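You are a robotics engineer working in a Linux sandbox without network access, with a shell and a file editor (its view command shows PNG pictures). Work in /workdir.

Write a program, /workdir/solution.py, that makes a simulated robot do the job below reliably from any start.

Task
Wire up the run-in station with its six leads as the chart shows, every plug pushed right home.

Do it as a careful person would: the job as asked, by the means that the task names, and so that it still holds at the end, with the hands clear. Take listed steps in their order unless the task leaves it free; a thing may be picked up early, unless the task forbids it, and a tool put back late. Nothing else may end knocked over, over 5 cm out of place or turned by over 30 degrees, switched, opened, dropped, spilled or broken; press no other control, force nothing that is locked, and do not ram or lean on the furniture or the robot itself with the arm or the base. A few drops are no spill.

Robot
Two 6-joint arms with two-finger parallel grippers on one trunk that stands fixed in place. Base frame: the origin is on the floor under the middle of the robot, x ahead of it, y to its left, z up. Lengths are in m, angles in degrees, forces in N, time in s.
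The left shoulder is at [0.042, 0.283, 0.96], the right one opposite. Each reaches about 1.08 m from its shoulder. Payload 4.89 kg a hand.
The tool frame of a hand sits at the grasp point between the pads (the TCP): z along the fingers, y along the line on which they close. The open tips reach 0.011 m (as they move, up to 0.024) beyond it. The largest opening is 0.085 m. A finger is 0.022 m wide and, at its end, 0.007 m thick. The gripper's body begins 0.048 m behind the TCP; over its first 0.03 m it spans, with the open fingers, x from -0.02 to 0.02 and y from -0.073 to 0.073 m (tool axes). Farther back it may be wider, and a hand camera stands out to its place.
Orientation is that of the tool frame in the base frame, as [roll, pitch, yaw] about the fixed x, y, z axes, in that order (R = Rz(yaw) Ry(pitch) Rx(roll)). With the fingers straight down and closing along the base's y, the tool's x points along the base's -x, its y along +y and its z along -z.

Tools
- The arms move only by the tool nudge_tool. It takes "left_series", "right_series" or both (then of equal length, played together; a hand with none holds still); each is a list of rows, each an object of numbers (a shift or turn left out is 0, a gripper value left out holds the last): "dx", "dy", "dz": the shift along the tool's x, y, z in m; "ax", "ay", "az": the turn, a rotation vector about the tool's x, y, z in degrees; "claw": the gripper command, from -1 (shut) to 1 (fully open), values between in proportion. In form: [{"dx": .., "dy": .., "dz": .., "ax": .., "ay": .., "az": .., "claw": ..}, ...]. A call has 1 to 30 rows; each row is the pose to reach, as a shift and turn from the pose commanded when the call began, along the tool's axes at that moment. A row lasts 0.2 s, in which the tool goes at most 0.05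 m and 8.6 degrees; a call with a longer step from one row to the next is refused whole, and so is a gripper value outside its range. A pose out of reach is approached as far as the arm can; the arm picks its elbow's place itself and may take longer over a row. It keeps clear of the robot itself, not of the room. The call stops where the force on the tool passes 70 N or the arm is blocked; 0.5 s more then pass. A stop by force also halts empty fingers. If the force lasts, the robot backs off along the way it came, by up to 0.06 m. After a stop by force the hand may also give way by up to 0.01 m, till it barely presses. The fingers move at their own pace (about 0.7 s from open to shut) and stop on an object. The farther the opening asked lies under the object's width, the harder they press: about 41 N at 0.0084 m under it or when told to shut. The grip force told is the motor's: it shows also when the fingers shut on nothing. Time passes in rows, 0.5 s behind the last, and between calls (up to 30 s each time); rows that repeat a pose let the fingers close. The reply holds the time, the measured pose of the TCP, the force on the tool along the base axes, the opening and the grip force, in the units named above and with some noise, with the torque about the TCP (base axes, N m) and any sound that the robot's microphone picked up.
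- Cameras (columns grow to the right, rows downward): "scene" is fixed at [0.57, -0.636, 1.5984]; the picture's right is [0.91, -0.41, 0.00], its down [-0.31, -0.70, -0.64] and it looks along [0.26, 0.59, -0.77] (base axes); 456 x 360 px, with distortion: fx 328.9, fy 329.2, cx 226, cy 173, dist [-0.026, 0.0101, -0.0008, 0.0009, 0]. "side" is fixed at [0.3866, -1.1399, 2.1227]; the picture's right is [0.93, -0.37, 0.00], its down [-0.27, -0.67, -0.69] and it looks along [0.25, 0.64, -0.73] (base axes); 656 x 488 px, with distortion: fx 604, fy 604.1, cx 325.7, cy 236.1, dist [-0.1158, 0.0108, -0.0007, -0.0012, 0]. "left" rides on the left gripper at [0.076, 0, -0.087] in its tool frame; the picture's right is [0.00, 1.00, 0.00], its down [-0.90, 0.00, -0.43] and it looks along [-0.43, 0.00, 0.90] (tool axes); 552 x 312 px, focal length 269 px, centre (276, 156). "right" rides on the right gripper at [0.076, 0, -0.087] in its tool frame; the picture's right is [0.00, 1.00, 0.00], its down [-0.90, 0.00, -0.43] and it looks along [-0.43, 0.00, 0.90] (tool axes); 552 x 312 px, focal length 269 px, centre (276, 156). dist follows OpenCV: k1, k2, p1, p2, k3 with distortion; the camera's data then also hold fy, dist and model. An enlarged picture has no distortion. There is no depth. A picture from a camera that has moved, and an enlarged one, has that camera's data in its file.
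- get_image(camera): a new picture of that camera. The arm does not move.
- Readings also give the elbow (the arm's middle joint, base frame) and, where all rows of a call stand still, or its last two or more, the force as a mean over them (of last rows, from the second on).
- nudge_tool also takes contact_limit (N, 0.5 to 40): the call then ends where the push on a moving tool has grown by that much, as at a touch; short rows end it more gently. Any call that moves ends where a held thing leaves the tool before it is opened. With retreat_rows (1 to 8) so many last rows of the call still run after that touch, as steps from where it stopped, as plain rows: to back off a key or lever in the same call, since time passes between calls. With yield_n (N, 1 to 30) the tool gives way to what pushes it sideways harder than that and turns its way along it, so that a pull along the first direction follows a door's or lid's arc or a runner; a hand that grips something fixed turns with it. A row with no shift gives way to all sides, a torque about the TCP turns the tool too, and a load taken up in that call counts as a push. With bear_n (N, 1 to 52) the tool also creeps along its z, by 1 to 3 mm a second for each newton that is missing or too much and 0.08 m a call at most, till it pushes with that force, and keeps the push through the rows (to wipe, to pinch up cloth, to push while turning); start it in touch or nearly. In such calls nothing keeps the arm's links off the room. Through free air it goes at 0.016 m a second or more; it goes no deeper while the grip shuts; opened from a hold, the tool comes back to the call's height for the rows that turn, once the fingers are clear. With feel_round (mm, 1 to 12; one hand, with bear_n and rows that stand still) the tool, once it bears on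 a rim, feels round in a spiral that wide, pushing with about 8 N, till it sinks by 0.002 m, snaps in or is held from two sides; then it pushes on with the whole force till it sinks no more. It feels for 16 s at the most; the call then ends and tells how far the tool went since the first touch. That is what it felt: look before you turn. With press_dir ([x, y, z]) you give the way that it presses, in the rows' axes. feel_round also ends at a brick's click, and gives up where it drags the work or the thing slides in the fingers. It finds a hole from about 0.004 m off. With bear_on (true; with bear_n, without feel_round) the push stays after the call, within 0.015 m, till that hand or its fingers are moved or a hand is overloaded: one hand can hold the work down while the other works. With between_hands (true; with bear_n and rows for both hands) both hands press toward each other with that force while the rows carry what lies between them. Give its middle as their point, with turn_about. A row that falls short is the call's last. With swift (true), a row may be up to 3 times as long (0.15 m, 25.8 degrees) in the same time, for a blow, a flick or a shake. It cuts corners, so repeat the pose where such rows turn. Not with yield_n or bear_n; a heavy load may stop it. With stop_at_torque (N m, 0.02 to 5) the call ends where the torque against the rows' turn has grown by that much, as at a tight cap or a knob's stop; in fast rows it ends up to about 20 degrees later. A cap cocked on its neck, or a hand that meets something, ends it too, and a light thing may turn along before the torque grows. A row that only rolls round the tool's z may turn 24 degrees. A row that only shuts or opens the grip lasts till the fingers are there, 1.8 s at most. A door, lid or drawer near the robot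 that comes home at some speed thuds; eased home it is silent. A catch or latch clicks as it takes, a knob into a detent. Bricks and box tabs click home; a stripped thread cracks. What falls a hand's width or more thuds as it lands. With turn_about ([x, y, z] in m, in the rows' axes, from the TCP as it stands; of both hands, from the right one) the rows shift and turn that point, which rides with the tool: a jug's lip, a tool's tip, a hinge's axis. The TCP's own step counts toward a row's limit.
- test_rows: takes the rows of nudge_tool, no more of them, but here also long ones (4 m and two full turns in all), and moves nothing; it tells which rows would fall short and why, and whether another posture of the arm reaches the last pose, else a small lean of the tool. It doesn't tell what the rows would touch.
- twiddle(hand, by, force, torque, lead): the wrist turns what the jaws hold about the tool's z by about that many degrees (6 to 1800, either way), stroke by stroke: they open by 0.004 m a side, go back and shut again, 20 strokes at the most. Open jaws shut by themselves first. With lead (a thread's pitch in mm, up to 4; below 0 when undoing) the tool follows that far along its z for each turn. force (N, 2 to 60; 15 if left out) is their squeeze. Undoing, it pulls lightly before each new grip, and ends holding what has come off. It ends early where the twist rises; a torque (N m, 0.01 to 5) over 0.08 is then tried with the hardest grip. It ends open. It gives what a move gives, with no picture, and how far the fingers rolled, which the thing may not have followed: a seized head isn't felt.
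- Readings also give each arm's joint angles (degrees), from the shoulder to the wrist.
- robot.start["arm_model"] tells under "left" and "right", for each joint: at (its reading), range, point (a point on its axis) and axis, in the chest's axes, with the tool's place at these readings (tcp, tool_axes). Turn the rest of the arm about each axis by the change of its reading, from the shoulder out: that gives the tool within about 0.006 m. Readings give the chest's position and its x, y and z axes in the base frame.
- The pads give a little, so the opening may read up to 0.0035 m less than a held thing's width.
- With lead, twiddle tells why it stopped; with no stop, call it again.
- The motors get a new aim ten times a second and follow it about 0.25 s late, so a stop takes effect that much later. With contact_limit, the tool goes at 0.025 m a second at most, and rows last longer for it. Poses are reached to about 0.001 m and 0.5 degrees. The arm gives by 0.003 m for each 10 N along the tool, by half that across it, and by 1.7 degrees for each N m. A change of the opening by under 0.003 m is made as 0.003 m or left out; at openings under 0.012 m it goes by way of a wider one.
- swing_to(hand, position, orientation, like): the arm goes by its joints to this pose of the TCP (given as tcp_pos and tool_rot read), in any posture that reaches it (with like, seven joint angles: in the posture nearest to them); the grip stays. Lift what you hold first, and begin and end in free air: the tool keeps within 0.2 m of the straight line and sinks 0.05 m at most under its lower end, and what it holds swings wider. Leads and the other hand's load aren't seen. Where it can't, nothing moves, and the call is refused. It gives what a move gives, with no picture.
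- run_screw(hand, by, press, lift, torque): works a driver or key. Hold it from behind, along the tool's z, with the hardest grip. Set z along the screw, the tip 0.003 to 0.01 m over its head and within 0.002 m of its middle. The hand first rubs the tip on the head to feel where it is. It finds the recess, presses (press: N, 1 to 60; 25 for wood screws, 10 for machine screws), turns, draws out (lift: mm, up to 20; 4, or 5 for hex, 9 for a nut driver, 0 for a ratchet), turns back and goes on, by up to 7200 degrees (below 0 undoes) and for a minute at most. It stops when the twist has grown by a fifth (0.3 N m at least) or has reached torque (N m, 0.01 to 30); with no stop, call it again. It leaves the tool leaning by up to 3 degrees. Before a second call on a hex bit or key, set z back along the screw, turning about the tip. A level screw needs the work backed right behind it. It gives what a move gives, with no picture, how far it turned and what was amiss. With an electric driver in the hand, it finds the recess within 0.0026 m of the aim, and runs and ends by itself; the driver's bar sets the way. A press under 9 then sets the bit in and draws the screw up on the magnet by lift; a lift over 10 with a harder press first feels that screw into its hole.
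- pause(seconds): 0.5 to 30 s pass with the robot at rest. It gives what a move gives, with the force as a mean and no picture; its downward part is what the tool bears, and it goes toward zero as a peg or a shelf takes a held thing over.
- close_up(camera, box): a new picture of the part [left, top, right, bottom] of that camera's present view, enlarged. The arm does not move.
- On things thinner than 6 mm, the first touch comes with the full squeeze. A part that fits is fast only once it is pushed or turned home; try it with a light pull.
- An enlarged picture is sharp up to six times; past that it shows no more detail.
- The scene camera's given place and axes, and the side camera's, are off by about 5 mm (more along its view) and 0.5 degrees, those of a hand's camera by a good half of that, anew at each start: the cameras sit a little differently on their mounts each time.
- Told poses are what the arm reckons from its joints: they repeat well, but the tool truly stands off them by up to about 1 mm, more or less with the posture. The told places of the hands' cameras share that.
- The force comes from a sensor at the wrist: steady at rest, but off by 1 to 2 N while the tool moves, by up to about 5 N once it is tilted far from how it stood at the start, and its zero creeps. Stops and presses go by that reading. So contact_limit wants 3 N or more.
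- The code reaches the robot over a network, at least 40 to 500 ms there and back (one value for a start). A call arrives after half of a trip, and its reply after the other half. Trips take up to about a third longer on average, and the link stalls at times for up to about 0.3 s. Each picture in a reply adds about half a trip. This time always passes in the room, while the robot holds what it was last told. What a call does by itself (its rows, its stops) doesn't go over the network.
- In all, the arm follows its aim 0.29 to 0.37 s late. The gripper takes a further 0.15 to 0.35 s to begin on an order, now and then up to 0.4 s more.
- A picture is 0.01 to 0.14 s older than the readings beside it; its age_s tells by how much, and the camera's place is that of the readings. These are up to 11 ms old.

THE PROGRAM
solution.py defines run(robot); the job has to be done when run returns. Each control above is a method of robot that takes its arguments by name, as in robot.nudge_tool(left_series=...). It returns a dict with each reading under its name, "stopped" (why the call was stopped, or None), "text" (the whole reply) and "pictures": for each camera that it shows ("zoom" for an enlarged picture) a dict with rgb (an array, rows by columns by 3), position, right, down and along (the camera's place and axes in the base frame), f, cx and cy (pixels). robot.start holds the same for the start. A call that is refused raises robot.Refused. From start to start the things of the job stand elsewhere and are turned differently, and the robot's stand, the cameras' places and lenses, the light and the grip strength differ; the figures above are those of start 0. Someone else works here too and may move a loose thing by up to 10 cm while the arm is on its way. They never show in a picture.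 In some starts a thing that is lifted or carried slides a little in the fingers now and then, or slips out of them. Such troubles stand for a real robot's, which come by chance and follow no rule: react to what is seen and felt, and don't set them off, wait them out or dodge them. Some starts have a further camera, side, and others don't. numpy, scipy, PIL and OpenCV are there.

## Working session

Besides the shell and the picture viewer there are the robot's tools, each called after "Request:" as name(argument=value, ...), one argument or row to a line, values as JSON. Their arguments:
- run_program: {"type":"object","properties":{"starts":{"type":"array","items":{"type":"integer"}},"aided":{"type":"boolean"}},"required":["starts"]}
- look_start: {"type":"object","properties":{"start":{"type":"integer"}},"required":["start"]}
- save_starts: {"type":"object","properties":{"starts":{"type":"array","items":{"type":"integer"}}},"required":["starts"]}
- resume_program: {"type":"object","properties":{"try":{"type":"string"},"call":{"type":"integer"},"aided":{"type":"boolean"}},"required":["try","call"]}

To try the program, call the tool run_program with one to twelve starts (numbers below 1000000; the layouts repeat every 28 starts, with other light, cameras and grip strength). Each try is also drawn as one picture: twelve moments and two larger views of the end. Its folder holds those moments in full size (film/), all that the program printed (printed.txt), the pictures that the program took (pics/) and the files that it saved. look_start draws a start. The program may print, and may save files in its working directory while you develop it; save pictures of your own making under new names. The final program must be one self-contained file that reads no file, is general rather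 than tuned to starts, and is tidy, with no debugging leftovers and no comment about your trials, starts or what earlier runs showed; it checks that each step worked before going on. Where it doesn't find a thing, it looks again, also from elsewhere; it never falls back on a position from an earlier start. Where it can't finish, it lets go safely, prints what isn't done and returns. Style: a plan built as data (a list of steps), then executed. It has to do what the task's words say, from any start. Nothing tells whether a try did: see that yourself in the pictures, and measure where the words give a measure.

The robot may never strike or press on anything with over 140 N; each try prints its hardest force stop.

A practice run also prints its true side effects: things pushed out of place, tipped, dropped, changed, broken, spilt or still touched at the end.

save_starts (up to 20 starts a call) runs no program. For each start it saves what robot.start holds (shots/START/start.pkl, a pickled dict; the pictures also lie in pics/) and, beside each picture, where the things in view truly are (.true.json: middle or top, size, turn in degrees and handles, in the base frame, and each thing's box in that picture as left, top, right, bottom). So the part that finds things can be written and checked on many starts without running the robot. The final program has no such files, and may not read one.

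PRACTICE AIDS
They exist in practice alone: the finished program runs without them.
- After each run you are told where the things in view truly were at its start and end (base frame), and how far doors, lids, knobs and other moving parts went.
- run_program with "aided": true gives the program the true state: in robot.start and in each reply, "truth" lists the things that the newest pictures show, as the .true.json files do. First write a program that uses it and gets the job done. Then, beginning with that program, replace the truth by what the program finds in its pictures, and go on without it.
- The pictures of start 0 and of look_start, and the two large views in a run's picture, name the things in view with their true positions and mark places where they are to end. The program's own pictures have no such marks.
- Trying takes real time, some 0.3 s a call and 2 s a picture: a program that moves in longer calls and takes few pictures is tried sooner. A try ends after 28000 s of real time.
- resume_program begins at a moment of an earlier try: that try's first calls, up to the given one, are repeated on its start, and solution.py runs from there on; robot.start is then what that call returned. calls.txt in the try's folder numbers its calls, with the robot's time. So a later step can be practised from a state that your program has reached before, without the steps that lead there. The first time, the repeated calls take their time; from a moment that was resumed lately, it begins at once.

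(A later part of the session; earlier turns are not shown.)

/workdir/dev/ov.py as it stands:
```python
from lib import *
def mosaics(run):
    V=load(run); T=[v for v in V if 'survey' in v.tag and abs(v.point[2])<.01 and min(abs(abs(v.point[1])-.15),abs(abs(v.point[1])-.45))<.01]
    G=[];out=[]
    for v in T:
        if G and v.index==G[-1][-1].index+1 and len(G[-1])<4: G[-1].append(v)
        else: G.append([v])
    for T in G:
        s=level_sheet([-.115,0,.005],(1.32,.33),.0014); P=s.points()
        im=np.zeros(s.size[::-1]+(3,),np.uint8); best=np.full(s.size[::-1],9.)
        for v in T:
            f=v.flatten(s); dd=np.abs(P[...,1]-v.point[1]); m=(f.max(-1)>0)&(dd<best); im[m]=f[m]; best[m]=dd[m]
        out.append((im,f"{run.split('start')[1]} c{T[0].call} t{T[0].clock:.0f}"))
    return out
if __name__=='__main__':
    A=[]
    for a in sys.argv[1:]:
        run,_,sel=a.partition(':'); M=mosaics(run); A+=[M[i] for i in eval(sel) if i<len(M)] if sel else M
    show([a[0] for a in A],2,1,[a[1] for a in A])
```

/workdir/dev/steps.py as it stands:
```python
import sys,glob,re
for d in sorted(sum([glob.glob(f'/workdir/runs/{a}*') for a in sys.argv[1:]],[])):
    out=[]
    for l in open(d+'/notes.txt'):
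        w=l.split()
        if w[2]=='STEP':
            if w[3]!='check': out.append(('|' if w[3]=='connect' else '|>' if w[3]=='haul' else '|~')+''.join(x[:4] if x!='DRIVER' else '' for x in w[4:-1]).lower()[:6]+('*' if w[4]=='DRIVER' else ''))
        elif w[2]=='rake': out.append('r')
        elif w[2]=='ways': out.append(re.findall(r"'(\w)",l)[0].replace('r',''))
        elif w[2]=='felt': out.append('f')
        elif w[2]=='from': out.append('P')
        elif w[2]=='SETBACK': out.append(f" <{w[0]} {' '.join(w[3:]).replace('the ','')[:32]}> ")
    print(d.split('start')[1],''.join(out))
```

Request:
run_program(
  starts=[114,117,126,125,129,131,113,115,118,119,122,123],
)

```text
start 114: the program ran to its end; ended at 1773 s after 824 calls; force stops 0; side effects: none; picture: runs/021_start114/film.png
truly, at the start (base frame, m): black station lead middle [0.571, -0.418, 0.743]; black lead plug middle [0.772, -0.246, 0.746], turned -52.0 degrees; black lead plug middle [0.366, -0.585, 0.746], turned 126.0 degrees; white station lead middle [0.684, -0.324, 0.743]; white lead plug middle [0.903, -0.175, 0.744], turned -56.0 degrees; white lead plug middle [0.454, -0.454, 0.744], turned 116.0 degrees; blue station lead middle [0.527, -0.641, 0.743]; blue lead plug middle [0.71, -0.45, 0.745], turned -49.0 degrees; blue lead plug middle [0.332, -0.821, 0.745], turned 131.0 degrees; red station lead middle [0.62, -0.464, 0.743]; red lead plug middle [0.823, -0.293, 0.745], turned -50.0 degrees; red lead plug middle [0.418, -0.636, 0.745], turned 130.0 degrees; green station lead middle [0.444, -0.684, 0.743]; green lead plug middle [0.653, -0.518, 0.746], turned -55.0 degrees; green lead plug middle [0.243, -0.861, 0.745], turned 129.0 degrees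; yellow station lead middle [0.54, -0.493, 0.743]
truly, at the end (base frame, m): black station lead middle [0.7, -0.294, 0.755]; black lead plug middle [0.89, -0.274, 0.774], turned -135.0 degrees; black lead plug middle [0.685, -0.48, 0.774], turned -135.0 degrees; white station lead middle [0.644, -0.339, 0.756]; white lead plug middle [0.82, -0.346, 0.774], turned -135.0 degrees; white lead plug middle [0.659, -0.507, 0.774], turned -135.0 degrees; blue station lead middle [0.461, -0.528, 0.753]; blue lead plug middle [0.632, -0.534, 0.774], turned -135.0 degrees; blue lead plug middle [0.489, -0.677, 0.773], turned -134.0 degrees; red station lead middle [0.616, -0.387, 0.753]; red lead plug middle [0.748, -0.418, 0.774], turned -136.0 degrees; red lead plug middle [0.605, -0.561, 0.774], turned -135.0 degrees; green station lead middle [0.394, -0.595, 0.756]; green lead plug middle [0.58, -0.589, 0.774], turned -135.0 degrees; green lead plug middle [0.422, -0.747, 0.774], turned -135.0 degrees; yellow station lead middle [0.365, -0.627, 0.757]
All twelve plugs are home.
t 1772 snaps 12 {'rake': 6, 'move aside': 11, 'SETBACK': 5}

start 117: the program ran to its end; ended at 2663 s after 1160 calls; force stops 0; side effects: none; picture: runs/021_start117/film.png
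truly, at the start (base frame, m): black station lead middle [0.672, 0.036, 0.743]; black lead plug middle [0.665, 0.301, 0.746], turned 2.0 degrees; black lead plug middle [0.685, -0.229, 0.746], turned -178.0 degrees; white station lead middle [0.699, 0.181, 0.743]; white lead plug middle [0.7, 0.447, 0.744], turned -3.0 degrees; white lead plug middle [0.721, -0.082, 0.745], turned -171.0 degrees; blue station lead middle [0.814, -0.161, 0.743]; blue lead plug middle [0.827, 0.104, 0.745], turned -2.0 degrees; blue lead plug middle [0.809, -0.427, 0.745], turned 179.0 degrees; red station lead middle [0.787, 0.069, 0.746]; red lead plug middle [0.765, 0.333, 0.745], turned 6.0 degrees; red lead plug middle [0.822, -0.191, 0.747], turned -160.0 degrees; green station lead middle [0.803, -0.226, 0.758]; green lead plug middle [0.894, -0.017, 0.811], turned 124.0 degrees; green lead plug middle [0.788, -0.487, 0.745], turned 177.0 degrees; yellow station lead middle [0.71, -0.061, 0.743]
truly, at the end (base frame, m): black station lead middle [0.675, 0.107, 0.748]; black lead plug middle [0.559, 0.215, 0.635], turned 22.0 degrees; black lead plug middle [0.823, 0.094, 0.774], turned -86.0 degrees; white station lead middle [0.741, 0.109, 0.755]; white lead plug middle [0.824, 0.285, 0.774], turned -90.0 degrees; white lead plug middle [0.824, 0.057, 0.774], turned -89.0 degrees; blue station lead middle [0.709, -0.128, 0.759]; blue lead plug middle [0.824, 0.019, 0.774], turned -90.0 degrees; blue lead plug middle [0.824, -0.183, 0.774], turned -90.0 degrees; red station lead middle [0.692, 0.076, 0.758]; red lead plug middle [0.824, 0.183, 0.774], turned -90.0 degrees; red lead plug middle [0.824, -0.019, 0.773], turned -90.0 degrees; green station lead middle [0.741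, -0.111, 0.755]; green lead plug middle [0.827, -0.057, 0.774], turned -90.0 degrees; green lead plug middle [0.827, -0.28, 0.774], turned -90.0 degrees; yellow station lead middle [0.777, -0.157, 0.769]
Not done: the black lead is not home in POWER UNIT.
t 2663 snaps 11 {'rake': 2, 'move aside': 25, 'brushed': 2, 'SETBACK': 3}

start 126: the program ran to its end; ended at 1646 s after 700 calls; force stops 0; side effects: none; picture: runs/021_start126/film.png
truly, at the start (base frame, m): black station lead middle [0.741, -0.12, 0.743]; black lead plug middle [0.699, 0.142, 0.746], turned 9.0 degrees; black lead plug middle [0.781, -0.382, 0.746], turned -171.0 degrees; white station lead middle [0.845, -0.012, 0.761]; white lead plug middle [0.824, 0.246, 0.744], turned 1.0 degrees; white lead plug middle [0.935, -0.237, 0.811], turned -136.0 degrees; blue station lead middle [0.867, -0.242, 0.743]; blue lead plug middle [0.862, 0.023, 0.745], turned 2.0 degrees; blue lead plug middle [0.862, -0.508, 0.745], turned 177.0 degrees; red station lead middle [0.832, 0.004, 0.744]; red lead plug middle [0.871, 0.257, 0.745], turned 12.0 degrees; red lead plug middle [0.79, -0.252, 0.745], turned 174.0 degrees; green station lead middle [0.862, -0.345, 0.743]; green lead plug middle [0.875, -0.079, 0.745], turned 3.0 degrees; green lead plug middle [0.838, -0.611, 0.745], turned 178.0 degrees; yellow station lead middle [0.686, -0.235, 0.743]
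truly, at the end (base frame, m): black station lead middle [0.752, 0.086, 0.756]; black lead plug middle [0.874, 0.235, 0.773], turned -90.0 degrees; black lead plug middle [0.874, -0.055, 0.774], turned -90.0 degrees; white station lead middle [0.749, 0.042, 0.752]; white lead plug middle [0.874, 0.135, 0.773], turned -90.0 degrees; white lead plug middle [0.874, -0.093, 0.774], turned -90.0 degrees; blue station lead middle [0.756, -0.264, 0.755]; blue lead plug middle [0.874, -0.131, 0.773], turned -90.0 degrees; blue lead plug middle [0.874, -0.333, 0.774], turned -90.0 degrees; red station lead middle [0.742, -0.069, 0.754]; red lead plug middle [0.874, 0.033, 0.774], turned -90.0 degrees; red lead plug middle [0.874, -0.169, 0.774], turned -90.0 degrees; green station lead middle [0.749, -0.343, 0.756]; green lead plug middle [0.877, -0.207, 0.774], turned -90.0 degrees; green lead plug middle [0.877, -0.43, 0.774], turned -90.0 degrees; yellow station lead middle [0.751, -0.383, 0.757]
All twelve plugs are home.
t 1646 snaps 12 {'rake': 4, 'move aside': 10, 'SETBACK': 1}

start 125: the program ran to its end; ended at 2537 s after 1171 calls; force stops 0; side effects: none; picture: runs/021_start125/film.png
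truly, at the start (base frame, m): black station lead middle [0.782, 0.085, 0.743]; black lead plug middle [0.714, 0.341, 0.746], turned 15.0 degrees; black lead plug middle [0.874, -0.161, 0.746], turned -152.0 degrees; white station lead middle [0.809, 0.177, 0.742]; white lead plug middle [0.757, 0.437, 0.744], turned 11.0 degrees; white lead plug middle [0.861, -0.083, 0.744], turned -164.0 degrees; blue station lead middle [0.833, -0.113, 0.743]; blue lead plug middle [0.795, 0.15, 0.745], turned 9.0 degrees; blue lead plug middle [0.862, -0.377, 0.745], turned -175.0 degrees; red station lead middle [0.812, 0.247, 0.743]; red lead plug middle [0.764, 0.508, 0.745], turned 10.0 degrees; red lead plug middle [0.86, -0.015, 0.745], turned -170.0 degrees; green station lead middle [0.778, -0.013, 0.744]; green lead plug middle [0.782, 0.255, 0.745], turned 0.0 degrees; green lead plug middle [0.782, -0.28, 0.745], turned -180.0 degrees; yellow station lead middle [0.726, -0.162, 0.743]
truly, at the end (base frame, m): black station lead middle [0.752, 0.293, 0.758]; black lead plug middle [0.874, 0.435, 0.774], turned 90.0 degrees; black lead plug middle [0.874, 0.145, 0.774], turned 90.0 degrees; white station lead middle [0.745, 0.22, 0.753]; white lead plug middle [0.874, 0.335, 0.774], turned -90.0 degrees; white lead plug middle [0.874, 0.107, 0.774], turned -90.0 degrees; blue station lead middle [0.745, -0.03, 0.753]; blue lead plug middle [0.874, 0.069, 0.774], turned -90.0 degrees; blue lead plug middle [0.874, -0.133, 0.774], turned -90.0 degrees; red station lead middle [0.745, 0.138, 0.754]; red lead plug middle [0.874, 0.233, 0.774], turned -90.0 degrees; red lead plug middle [0.874, 0.031, 0.774], turned -90.0 degrees; green station lead middle [0.748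, -0.137, 0.755]; green lead plug middle [0.877, -0.007, 0.774], turned -90.0 degrees; green lead plug middle [0.877, -0.23, 0.774], turned -90.0 degrees; yellow station lead middle [0.751, -0.184, 0.756]
All twelve plugs are home.
t 2537 snaps 12 {'rake': 1, 'move aside': 23, 'SETBACK': 5}

start 129: the program ran to its end; ended at 1326 s after 608 calls; force stops 0; side effects: none; picture: runs/021_start129/film.png
truly, at the start (base frame, m): black station lead middle [0.662, 0.039, 0.743]; black lead plug middle [0.668, 0.303, 0.746], turned -1.0 degrees; black lead plug middle [0.657, -0.226, 0.746], turned 179.0 degrees; white station lead middle [0.732, -0.07, 0.742]; white lead plug middle [0.744, 0.193, 0.744], turned 0.0 degrees; white lead plug middle [0.732, -0.33, 0.744], turned -166.0 degrees; blue station lead middle [0.857, -0.241, 0.743]; blue lead plug middle [0.862, 0.024, 0.745], turned -2.0 degrees; blue lead plug middle [0.854, -0.507, 0.745], turned 179.0 degrees; red station lead middle [0.822, 0.014, 0.743]; red lead plug middle [0.852, 0.277, 0.745], turned -7.0 degrees; red lead plug middle [0.791, -0.25, 0.745], turned 173.0 degrees; green station lead middle [0.735, -0.146, 0.746]; green lead plug middle [0.679, 0.105, 0.745], turned -164.0 degrees; green lead plug middle [0.649, -0.355, 0.745], turned -64.0 degrees; yellow station lead middle [0.812, -0.364, 0.743]
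truly, at the end (base frame, m): black station lead middle [0.752, 0.087, 0.756]; black lead plug middle [0.874, 0.235, 0.774], turned -90.0 degrees; black lead plug middle [0.874, -0.055, 0.774], turned -91.0 degrees; white station lead middle [0.748, 0.037, 0.755]; white lead plug middle [0.874, 0.135, 0.774], turned -90.0 degrees; white lead plug middle [0.874, -0.093, 0.774], turned -90.0 degrees; blue station lead middle [0.755, -0.259, 0.753]; blue lead plug middle [0.874, -0.131, 0.774], turned -90.0 degrees; blue lead plug middle [0.874, -0.333, 0.774], turned -90.0 degrees; red station lead middle [0.758, -0.036, 0.754]; red lead plug middle [0.874, 0.033, 0.774], turned -90.0 degrees; red lead plug middle [0.874, -0.169, 0.774], turned -90.0 degrees; green station lead middle [0.749, -0.332, 0.761]; green lead plug middle [0.877, -0.207, 0.774], turned 93.0 degrees; green lead plug middle [0.877, -0.43, 0.774], turned 89.0 degrees; yellow station lead middle [0.752, -0.389, 0.755]
All twelve plugs are home.
t 1326 snaps 12 {'rake': 4, 'move aside': 7}

start 131: the program ran to its end; ended at 1694 s after 849 calls; force stops 0; side effects: none; picture: runs/021_start131/film.png
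truly, at the start (base frame, m): black station lead middle [0.803, -0.044, 0.743]; black lead plug middle [0.813, 0.22, 0.746], turned -3.0 degrees; black lead plug middle [0.792, -0.309, 0.746], turned 178.0 degrees; white station lead middle [0.736, 0.115, 0.742]; white lead plug middle [0.721, 0.379, 0.744], turned 0.0 degrees; white lead plug middle [0.75, -0.149, 0.744], turned -176.0 degrees; blue station lead middle [0.772, -0.117, 0.744]; blue lead plug middle [0.704, 0.139, 0.745], turned 18.0 degrees; blue lead plug middle [0.828, -0.376, 0.745], turned -166.0 degrees; red station lead middle [0.859, 0.051, 0.743]; red lead plug middle [0.87, 0.316, 0.745], turned -2.0 degrees; red lead plug middle [0.849, -0.214, 0.745], turned 178.0 degrees; green station lead middle [0.871, -0.246, 0.743]; green lead plug middle [0.881, 0.021, 0.745], turned -9.0 degrees; green lead plug middle [0.879, -0.514, 0.745], turned -178.0 degrees; yellow station lead middle [0.728, -0.124, 0.744]
truly, at the end (base frame, m): black station lead middle [0.752, 0.188, 0.755]; black lead plug middle [0.874, 0.335, 0.774], turned -90.0 degrees; black lead plug middle [0.874, 0.045, 0.774], turned -90.0 degrees; white station lead middle [0.744, 0.12, 0.756]; white lead plug middle [0.874, 0.235, 0.774], turned -90.0 degrees; white lead plug middle [0.874, 0.007, 0.774], turned -90.0 degrees; blue station lead middle [0.742, -0.131, 0.756]; blue lead plug middle [0.874, -0.031, 0.774], turned -90.0 degrees; blue lead plug middle [0.874, -0.233, 0.774], turned -90.0 degrees; red station lead middle [0.757, 0.057, 0.753]; red lead plug middle [0.874, 0.133, 0.774], turned -90.0 degrees; red lead plug middle [0.874, -0.069, 0.774], turned -90.0 degrees; green station lead middle [0.753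, -0.245, 0.753]; green lead plug middle [0.877, -0.107, 0.774], turned -90.0 degrees; green lead plug middle [0.877, -0.33, 0.774], turned -90.0 degrees; yellow station lead middle [0.751, -0.287, 0.755]
All twelve plugs are home.
t 1694 snaps 12 {'rake': 3, 'move aside': 15}

start 113: the program ran to its end; ended at 2512 s after 1062 calls; force stops 0; side effects: none; picture: runs/021_start113/film.png
truly, at the start (base frame, m): black station lead middle [0.677, 0.075, 0.743]; black lead plug middle [0.665, 0.339, 0.746], turned 3.0 degrees; black lead plug middle [0.689, -0.19, 0.746], turned -177.0 degrees; white station lead middle [0.762, 0.107, 0.743]; white lead plug middle [0.792, 0.371, 0.744], turned -2.0 degrees; white lead plug middle [0.732, -0.156, 0.744], turned 174.0 degrees; blue station lead middle [0.773, -0.066, 0.744]; blue lead plug middle [0.752, 0.198, 0.745], turned 4.0 degrees; blue lead plug middle [0.78, -0.331, 0.745], turned 176.0 degrees; red station lead middle [0.778, 0.162, 0.744]; red lead plug middle [0.751, 0.426, 0.745], turned 5.0 degrees; red lead plug middle [0.798, -0.103, 0.748], turned -176.0 degrees; green station lead middle [0.809, -0.171, 0.743]; green lead plug middle [0.813, 0.098, 0.745], turned -2.0 degrees; green lead plug middle [0.8, -0.438, 0.745], turned 174.0 degrees; yellow station lead middle [0.766, 0.0, 0.743]
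truly, at the end (base frame, m): black station lead middle [0.702, 0.286, 0.755]; black lead plug middle [0.824, 0.435, 0.774], turned -90.0 degrees; black lead plug middle [0.824, 0.145, 0.774], turned -90.0 degrees; white station lead middle [0.709, 0.253, 0.756]; white lead plug middle [0.824, 0.335, 0.774], turned -90.0 degrees; white lead plug middle [0.824, 0.107, 0.774], turned -90.0 degrees; blue station lead middle [0.7, -0.053, 0.757]; blue lead plug middle [0.824, 0.069, 0.774], turned -90.0 degrees; blue lead plug middle [0.824, -0.133, 0.774], turned -90.0 degrees; red station lead middle [0.699, 0.148, 0.754]; red lead plug middle [0.824, 0.233, 0.774], turned -90.0 degrees; red lead plug middle [0.824, 0.031, 0.774], turned -90.0 degrees; green station lead middle [0.696, -0.133, 0.754]; green lead plug middle [0.827, -0.007, 0.774], turned -90.0 degrees; green lead plug middle [0.827, -0.23, 0.774], turned -90.0 degrees; yellow station lead middle [0.759, -0.132, 0.758]
All twelve plugs are home.
t 2512 snaps 12 {'rake': 1, 'move aside': 23, 'from behind': 1, 'SETBACK': 3}

start 115: the program ran to its end; ended at 1852 s after 847 calls; force stops 0; side effects: run black lead a on the floor; run black lead b on the floor; picture: runs/021_start115/film.png
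truly, at the start (base frame, m): black station lead middle [0.694, -0.068, 0.744]; black lead plug middle [0.659, 0.194, 0.746], turned 7.0 degrees; black lead plug middle [0.737, -0.329, 0.746], turned -174.0 degrees; white station lead middle [0.683, -0.047, 0.743]; white lead plug middle [0.7, 0.216, 0.744], turned -1.0 degrees; white lead plug middle [0.691, -0.307, 0.744], turned -168.0 degrees; blue station lead middle [0.759, -0.188, 0.743]; blue lead plug middle [0.739, 0.074, 0.746], turned 17.0 degrees; blue lead plug middle [0.75, -0.453, 0.745], turned 179.0 degrees; red station lead middle [0.777, 0.073, 0.743]; red lead plug middle [0.806, 0.337, 0.745], turned -6.0 degrees; red lead plug middle [0.745, -0.19, 0.745], turned 173.0 degrees; green station lead middle [0.784, -0.114, 0.745]; green lead plug middle [0.711, 0.136, 0.748], turned 35.0 degrees; green lead plug middle [0.8, -0.38, 0.745], turned -179.0 degrees; yellow station lead middle [0.685, -0.189, 0.744]
truly, at the end (base frame, m): black station lead middle [0.576, 0.768, 0.004]; black lead plug middle [0.683, 0.583, 0.006], turned -178.0 degrees; black lead plug middle [0.483, 0.738, 0.006], turned -106.0 degrees; white station lead middle [0.692, 0.148, 0.748]; white lead plug middle [0.658, 0.406, 0.744], turned -2.0 degrees; white lead plug middle [0.824, -0.043, 0.774], turned -90.0 degrees; blue station lead middle [0.704, -0.269, 0.747]; blue lead plug middle [0.824, -0.081, 0.774], turned -90.0 degrees; blue lead plug middle [0.694, -0.528, 0.745], turned -174.0 degrees; red station lead middle [0.763, 0.177, 0.743]; red lead plug middle [0.75, 0.442, 0.745], turned 0.0 degrees; red lead plug middle [0.784, -0.087, 0.745], turned -173.0 degrees; green station lead middle [0.728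, -0.356, 0.748]; green lead plug middle [0.827, -0.157, 0.774], turned -90.0 degrees; green lead plug middle [0.746, -0.617, 0.746], turned -171.0 degrees; yellow station lead middle [0.668, -0.272, 0.743]
Not done: the black lead is not home in DRIVER POWER.
Not done: the red lead is not home in DRIVER OUT 2.
Not done: the yellow lead is not home in DRIVER NET.
Not done: the black lead is not home in POWER UNIT.
Not done: the white lead is not home in READER.
Not done: the blue lead is not home in DOCK B.
Not done: the red lead is not home in DOCK A.
Not done: the green lead is not home in LAMP.
Not done: the yellow lead is not home in NETWORK.
t 1852 snaps 3 {'rake': 1, 'move aside': 14, 'brushed': 2, 'SETBACK': 10}

start 118: the program ran to its end; ended at 2703 s after 1271 calls; force stops 0; side effects: none; picture: runs/021_start118/film.png
truly, at the start (base frame, m): black station lead middle [0.632, 0.268, 0.743]; black lead plug middle [0.64, 0.533, 0.746], turned -2.0 degrees; black lead plug middle [0.623, 0.003, 0.746], turned 178.0 degrees; white station lead middle [0.71, 0.128, 0.742]; white lead plug middle [0.654, 0.378, 0.744], turned -9.0 degrees; white lead plug middle [0.745, -0.127, 0.744], turned 173.0 degrees; blue station lead middle [0.784, -0.057, 0.743]; blue lead plug middle [0.824, 0.205, 0.746], turned -15.0 degrees; blue lead plug middle [0.761, -0.321, 0.745], turned 172.0 degrees; red station lead middle [0.81, 0.261, 0.743]; red lead plug middle [0.801, 0.526, 0.745], turned 2.0 degrees; red lead plug middle [0.819, -0.004, 0.745], turned -178.0 degrees; green station lead middle [0.785, -0.132, 0.747]; green lead plug middle [0.829, 0.13, 0.745], turned 0.0 degrees; green lead plug middle [0.73, -0.393, 0.745],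 turned 171.0 degrees; yellow station lead middle [0.683, 0.057, 0.744]
truly, at the end (base frame, m): black station lead middle [0.708, 0.353, 0.752]; black lead plug middle [0.824, 0.485, 0.774], turned -90.0 degrees; black lead plug middle [0.823, 0.195, 0.773], turned -90.0 degrees; white station lead middle [0.677, 0.366, 0.751]; white lead plug middle [0.824, 0.385, 0.773], turned -90.0 degrees; white lead plug middle [0.743, 0.395, 0.749], turned -5.0 degrees; blue station lead middle [0.733, -0.006, 0.759]; blue lead plug middle [0.824, 0.119, 0.774], turned -91.0 degrees; blue lead plug middle [0.824, -0.083, 0.774], turned -90.0 degrees; red station lead middle [0.703, 0.21, 0.753]; red lead plug middle [0.824, 0.283, 0.774], turned -90.0 degrees; red lead plug middle [0.824, 0.081, 0.773], turned -91.0 degrees; green station lead middle [0.695, -0.063, 0.754]; green lead plug middle [0.827, 0.043, 0.774], turned -90.0 degrees; green lead plug middle [0.827, -0.18, 0.774], turned -90.0 degrees; yellow station lead middle [0.702, -0.133, 0.755]
Not done: the white lead is not home in DRIVER SCAN.
t 2703 snaps 11 {'move aside': 31, 'felt': 1, 'brushed': 2, 'from behind': 1, 'SETBACK': 7}

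start 119: the program ran to its end; ended at 1404 s after 634 calls; force stops 0; side effects: none; picture: runs/021_start119/film.png
truly, at the start (base frame, m): black station lead middle [0.693, 0.231, 0.743]; black lead plug middle [0.745, 0.491, 0.746], turned -9.0 degrees; black lead plug middle [0.64, -0.029, 0.746], turned 169.0 degrees; white station lead middle [0.749, 0.183, 0.743]; white lead plug middle [0.701, 0.443, 0.744], turned 6.0 degrees; white lead plug middle [0.815, -0.074, 0.744], turned -169.0 degrees; blue station lead middle [0.765, -0.103, 0.743]; blue lead plug middle [0.8, 0.16, 0.745], turned -10.0 degrees; blue lead plug middle [0.74, -0.367, 0.745], turned 175.0 degrees; red station lead middle [0.734, 0.052, 0.743]; red lead plug middle [0.704, 0.315, 0.748], turned 9.0 degrees; red lead plug middle [0.74, -0.213, 0.747], turned 179.0 degrees; green station lead middle [0.749, -0.015, 0.744]; green lead plug middle [0.779, 0.248, 0.745], turned 0.0 degrees; green lead plug middle [0.722, -0.278, 0.745], turned -174.0 degrees; yellow station lead middle [0.671, -0.182, 0.744]
truly, at the end (base frame, m): black station lead middle [0.702, 0.241, 0.755]; black lead plug middle [0.824, 0.385, 0.774], turned -90.0 degrees; black lead plug middle [0.824, 0.095, 0.774], turned -90.0 degrees; white station lead middle [0.721, 0.199, 0.756]; white lead plug middle [0.824, 0.285, 0.774], turned -90.0 degrees; white lead plug middle [0.824, 0.057, 0.774], turned -90.0 degrees; blue station lead middle [0.708, -0.113, 0.754]; blue lead plug middle [0.824, 0.019, 0.774], turned -90.0 degrees; blue lead plug middle [0.824, -0.183, 0.774], turned -90.0 degrees; red station lead middle [0.702, 0.103, 0.751]; red lead plug middle [0.824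, 0.183, 0.774], turned -90.0 degrees; red lead plug middle [0.824, -0.02, 0.773], turned -89.0 degrees; green station lead middle [0.699, -0.194, 0.756]; green lead plug middle [0.827, -0.057, 0.774], turned -90.0 degrees; green lead plug middle [0.827, -0.28, 0.774], turned -90.0 degrees; yellow station lead middle [0.701, -0.238, 0.758]
All twelve plugs are home.
t 1404 snaps 12 {'rake': 1, 'move aside': 10, 'brushed': 1}

start 122: the program ran to its end; ended at 1757 s after 811 calls; force stops 0; side effects: none; picture: runs/021_start122/film.png
truly, at the start (base frame, m): black station lead middle [0.646, 0.153, 0.743]; black lead plug middle [0.656, 0.417, 0.746], turned -2.0 degrees; black lead plug middle [0.635, -0.112, 0.746], turned 178.0 degrees; white station lead middle [0.768, 0.134, 0.742]; white lead plug middle [0.718, 0.395, 0.744], turned 11.0 degrees; white lead plug middle [0.823, -0.125, 0.744], turned -170.0 degrees; blue station lead middle [0.784, -0.095, 0.744]; blue lead plug middle [0.819, 0.163, 0.745], turned -17.0 degrees; blue lead plug middle [0.819, -0.354, 0.746], turned -168.0 degrees; red station lead middle [0.774, 0.187, 0.743]; red lead plug middle [0.788, 0.45, 0.745], turned -5.0 degrees; red lead plug middle [0.745, -0.076, 0.745], turned 174.0 degrees; green station lead middle [0.801, -0.242, 0.743]; green lead plug middle [0.804, 0.024, 0.746], turned -1.0 degrees; green lead plug middle [0.803, -0.506, 0.746], turned -170.0 degrees; yellow station lead middle [0.684, -0.012, 0.743]
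truly, at the end (base frame, m): black station lead middle [0.702, 0.236, 0.755]; black lead plug middle [0.824, 0.385, 0.774], turned -90.0 degrees; black lead plug middle [0.824, 0.095, 0.774], turned -90.0 degrees; white station lead middle [0.697, 0.166, 0.754]; white lead plug middle [0.824, 0.285, 0.774], turned -90.0 degrees; white lead plug middle [0.824, 0.057, 0.774], turned -89.0 degrees; blue station lead middle [0.707, -0.064, 0.755]; blue lead plug middle [0.824, 0.019, 0.774], turned -90.0 degrees; blue lead plug middle [0.824, -0.183, 0.774], turned -89.0 degrees; red station lead middle [0.725, 0.143, 0.759]; red lead plug middle [0.824, 0.183, 0.774], turned -90.0 degrees; red lead plug middle [0.824, -0.019, 0.774], turned -90.0 degrees; green station lead middle [0.694, -0.168, 0.754]; green lead plug middle [0.827, -0.057, 0.774], turned -90.0 degrees; green lead plug middle [0.827, -0.28, 0.774], turned -90.0 degrees; yellow station lead middle [0.701, -0.233, 0.755]
All twelve plugs are home.
t 1756 snaps 12 {'rake': 1, 'move aside': 16, 'brushed': 3, 'SETBACK': 2}

start 123: the program ran to its end; ended at 1703 s after 802 calls; force stops 0; side effects: none; picture: runs/021_start123/film.png
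truly, at the start (base frame, m): black station lead middle [0.742, 0.126, 0.744]; black lead plug middle [0.741, 0.388, 0.746], turned 4.0 degrees; black lead plug middle [0.66, -0.113, 0.746], turned 135.0 degrees; white station lead middle [0.78, 0.006, 0.742]; white lead plug middle [0.812, 0.27, 0.744], turned -7.0 degrees; white lead plug middle [0.749, -0.258, 0.744], turned 174.0 degrees; blue station lead middle [0.781, -0.242, 0.743]; blue lead plug middle [0.799, 0.022, 0.745], turned -3.0 degrees; blue lead plug middle [0.773, -0.505, 0.745], turned 171.0 degrees; red station lead middle [0.735, -0.058, 0.743]; red lead plug middle [0.736, 0.208, 0.745], turned 3.0 degrees; red lead plug middle [0.733, -0.323, 0.745], turned -174.0 degrees; green station lead middle [0.78, -0.321, 0.743]; green lead plug middle [0.829, -0.06, 0.745], turned -9.0 degrees; green lead plug middle [0.74, -0.583, 0.745], turned -176.0 degrees; yellow station lead middle [0.684, -0.175, 0.743]
truly, at the end (base frame, m): black station lead middle [0.703, 0.132, 0.757]; black lead plug middle [0.824, 0.285, 0.774], turned -90.0 degrees; black lead plug middle [0.824, -0.005, 0.774], turned -89.0 degrees; white station lead middle [0.696, 0.083, 0.753]; white lead plug middle [0.824, 0.185, 0.773], turned -90.0 degrees; white lead plug middle [0.824, -0.043, 0.774], turned -90.0 degrees; blue station lead middle [0.706, -0.214, 0.756]; blue lead plug middle [0.824, -0.081, 0.774], turned -90.0 degrees; blue lead plug middle [0.824, -0.283, 0.774], turned -90.0 degrees; red station lead middle [0.692, -0.017, 0.755]; red lead plug middle [0.824, 0.083, 0.774], turned -90.0 degrees; red lead plug middle [0.824, -0.119, 0.774], turned -90.0 degrees; green station lead middle [0.7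, -0.295, 0.756]; green lead plug middle [0.827, -0.157, 0.774], turned -90.0 degrees; green lead plug middle [0.827, -0.38, 0.774], turned -90.0 degrees; yellow station lead middle [0.701, -0.333, 0.756]
All twelve plugs are home.
t 1703 snaps 12 {'rake': 4, 'move aside': 11, 'SETBACK': 1}
```

```bash
cd /workdir/dev && python steps.py 021 | cut -c1-900
```

```text
113 |>netwb|>dockbb|>lampb|>poweunb|>dockab|>readb|>netwb|>dockbb|>dockab|>netwb|>dockab|~lamp*r|net*b|lamp*bP|powe*|scan*cccb <566 something lies under fingers> |>readb|out1*b <633 blue plug has moved> |scan*bbcbc <753 white plug stays entangled> |out2*|out1*|scan*|dockbb|lamp|netw|docka|read|poweun
114 |>netwb|>lampb|>dockbrb|>poweunb|>readb|>dockac|>netwb|>poweunb <208 there is no room for black plug> |>poweunb <231 there is no room for black plug> |>readb <254 there is no room for white plug> |>readb <277 there is no room for white plug> |>dockab|>netwb|>dockab <356 there is no room for red plug> |~out1*rrrr|~lamp*r|powe*|scan*|out2*|net*b|lamp*b|out1*|dockb|lamp|netw|docka|read|poweun
115 |>netwb|>dockbb|>lamprb|>poweunb|>readb|>dockab|~powe* <206 black plug cannot be got at> |>netwb|>lampb|~powe* <300 black plug cannot be got at> |>readb|~powe* <376 black plug cannot be got at> |>netwb|>poweunb|~poweun <478 black plug cannot be got at> |~poweun <512 black plug cannot be got at> |~poweun <548 black plug cannot be got at> |>readb|>poweun <602 black plug cannot be got at> |net*b <646 something lies under fingers> |powe* <683 black plug cannot be got at> |lamp*|out1*b|scan*b|out2*b <845 something lies under fingers> 
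117 |~lamp*b|>netwb|>lampb <130 something lies under fingers> |>lampb|>dockbb|>poweunb|>readb|>dockab|>netwb|>lampb|>readb|>dockab|>netwb|>readb|~out1*rr|lamp*bbbbb <645 green plug stays entangled> |out1*|powe*b|scan*cbc|out2*|lamp*|net*b|dockb|lamp|netw|dockab|readb|poweun <1153 lead could not be carried all wa> 
118 |>netwb|>lampb|>dockbb|>poweunb|>readb|>dockab|>netwb|>lampb|>dockbb|>dockab|>lampb|>dockbb|>dockab|net*|lamp*b|powe*|scan*fP|>readb|~out1*b <606 something lies under fingers> |~out1*b|~scan*c <666 white plug is no longer where it> |>readb|out1*b <742 something lies under fingers> |out2*|out1*b <800 lead slipped out of fingers> |scan*bbbbb <915 white plug stays entangled> |out1*b|scan*bbbbb <1075 white plug stays entangled> |dockbb|lamp|netw|docka|read|poweun|scan*b <1269 something lies under fingers> 
119 |>netwb|>lampb|>dockbb|>readb|>dockab|>poweunb|>dockbb|~out1*r|net*|lamp*b|powe*|scan*|out2*|out1*b|dockb|lamp|netw|dockab|read|poweun
122 |>netwb|>lampb|>dockbrc|>poweunb|>readb|>dockab|>lampb|>dockbb|>readb|>lampb|>readb|net*|lamp*b|out1*|powe*|scan*b <459 something lies under fingers> |out2*b|scan*b <535 lead slipped out of fingers> |scan*b|dockbb|lamp|netw|docka|read|poweun
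123 |>netwb|>lampb|>dockbb|>dockab|>poweun <125 black plug is no longer where it> |>poweunb|>readrrb|>netwb|>poweunb|>netwb|~out1*r|~lamp*r|powe*b|scan*|lamp*b|out1*|out2*|net*|dockb|lamp|netw|docka|read|poweun
125 |>netwb|>lampb|>dockbb|>poweunb|>readb|>dockac|~powe* <193 black plug cannot be got at> |~powe* <229 black plug cannot be got at> |~powe* <263 black plug cannot be got at> |>lampb|>dockbb|>poweunb|>dockbb|>poweunb|~out2*r|lamp*b|net*|out1*bbbbb <721 blue plug stays entangled> |powe*|scan*b|out2*|out1*|dockb|lamp|netw|dockabbbbc <1056 red plug stays entangled> |read|poweun|docka
126 |~scan*b|>netwb|>lampb|>dockbrb|>poweunb|>readb|>dockab|~out1*rr|~lamp*r|powe*|scan*b <323 lead slipped out of fingers> |lamp*b|net*|out1*|out2*|scan*|dockb|lamp|netw|dockab|read|poweun
129 |>lampb|>netwb|>dockbrb|>poweunb|>readb|>dockab|~out1*r|~net*rr|net*b|lamp*|powe*|scan*|out2*|out1*|dockb|lamp|netw|docka|read|poweun
131 |>netwb|>dockbb|>lampb|>readb|>poweunb|>dockarrb|>netwb|>dockbb|>readb|>poweunb|>dockbb|~lamp*r|scan*b|powe*b|out2*|net*|lamp*|out1*|dockbb|lamp|netw|docka|readb|poweun
```

```bash
cd /workdir/dev && python ov.py 021_start115:"[0,1,2,3]" 021_start117:"range(10)" && grep -E "STEP|ways|move aside|closed|examined|SETBACK" ../runs/021_start115/notes.txt | sed -n 1,50p | cut -c1-130
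```

```text
39 v19 STEP haul NETWORK 69.7
44 v21 examined yellow [-188.8 -352.3    7.2] [-95.3  -1.    4.5] True 0.1
46 v22 ways [(2, 'body'), (2, 'body'), (7, 'body'), (7, 'body'), (12, 'body')]
53 v23 closed 14.7 32.9
53 v23 move aside yellow [-188.8 -352.     7.2] [-180. -602.    6.] -90.0 (0,)
60 v23 STEP haul DOCK B 126.9
64 v25 examined blue [ -89.1 -353.4    6.6] [-91.3   0.3   5.3] True 0.16
66 v26 ways [(4, 'body'), (4, 'body'), (8, 'body'), (8, 'body'), (13, 'body')]
73 v27 closed 20.8 32.9
73 v27 move aside blue [ -89.1 -353.2    6.6] [-135.  -544.     5.5] -90.0 (0,)
80 v27 STEP haul LAMP 177.2
84 v29 examined green [ -38.4 -278.5    6.6] [-88.8  -1.3  -0. ] True 0.08
86 v30 ways [(45, 'rake'), (50, 'rake'), (53, 'cable'), (56, 'cable'), (60, 'cable')]
96 v32 examined green [ -79.2 -275.3    6.5] [-105.    -0.8    0. ] True 0.06
98 v33 ways [(2, 'body'), (2, 'body'), (7, 'body'), (7, 'body'), (12, 'body')]
105 v34 closed 10.9 33.1
105 v34 move aside green [ -79.3 -276.     6.5] [ -90.  -582.     5.2] -90.0 (0,)
112 v34 STEP haul POWER UNIT 258.2
117 v36 examined black [-182.9  293.     6.9] [97.3 -2.   0. ] True 0.09
119 v37 ways [(2, 'body'), (2, 'body'), (7, 'body'), (7, 'body'), (12, 'body')]
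126 v38 closed 12.2 33.0
126 v38 move aside black [-182.6  292.7    6.9] [-180.   602.     5.8] 90.0 (0,)
133 v38 STEP haul READER 316.5
137 v40 examined white [-138.4  316.3    5.1] [89.3 -0.6  0.2] True 0.14
139 v41 ways [(2, 'body'), (2, 'body'), (7, 'body'), (7, 'body'), (12, 'body')]
146 v42 closed 16.0 32.5
146 v42 move aside white [-138.9  316.1    5.1] [-135.   582.     4.5] 90.0 (0,)
153 v42 STEP haul DOCK A 371.9
157 v44 examined red [-33.1 434.5   6.4] [84.2  0.8 -6.4] True 0.14
159 v45 ways [(7, 'body'), (12, 'body'), (45, 'rake'), (50, 'rake'), (56, 'cable')]
166 v46 closed 21.1 33.0
166 v46 move aside red [-32.7 435.9   6.3] [-90.  544.    5.5] 90.0 (0,)
200 v58 STEP draw_out DRIVER POWER 472.0
204 v60 examined black [  45.8 -256.2   72.1] [-1.  -2.2  0. ] True 0.29
206 v61 SETBACK the black plug cannot be got at
226 v70 STEP haul NETWORK 521.0
230 v72 examined yellow [-171.2 -394.4    7.3] [-92.4  -0.8   4.4] True 0.1
232 v73 ways [(8, 'body'), (8, 'body'), (13, 'body'), (13, 'body'), (18, 'body')]
239 v74 closed 14.7 32.6
239 v74 move aside yellow [-171.3 -394.     7.3] [-180. -602.    6.] -90.0 (0,)
246 v74 STEP haul LAMP 572.3
250 v76 examined green [ -92.8 -529.8    6.4] [-91.5  -0.5   0. ] True 0.06
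252 v77 ways [(8, 'body'), (8, 'body'), (13, 'body'), (13, 'body'), (18, 'body')]
259 v78 closed 10.9 33.0
259 v78 move aside green [ -93.  -530.5    6.5] [ -90.  -582.     5.2] -90.0 (0,)
293 v90 STEP draw_out DRIVER POWER 667.0
298 v92 examined black [  43.7 -255.8   75. ] [-0.5 -2.7  0. ] True 0.24
300 v93 SETBACK the black plug cannot be got at
320 v102 STEP haul READER 718.0
325 v104 examined white [-144.2  399.4    5.1] [85.4  0.1 -1.1] True 0.13
```

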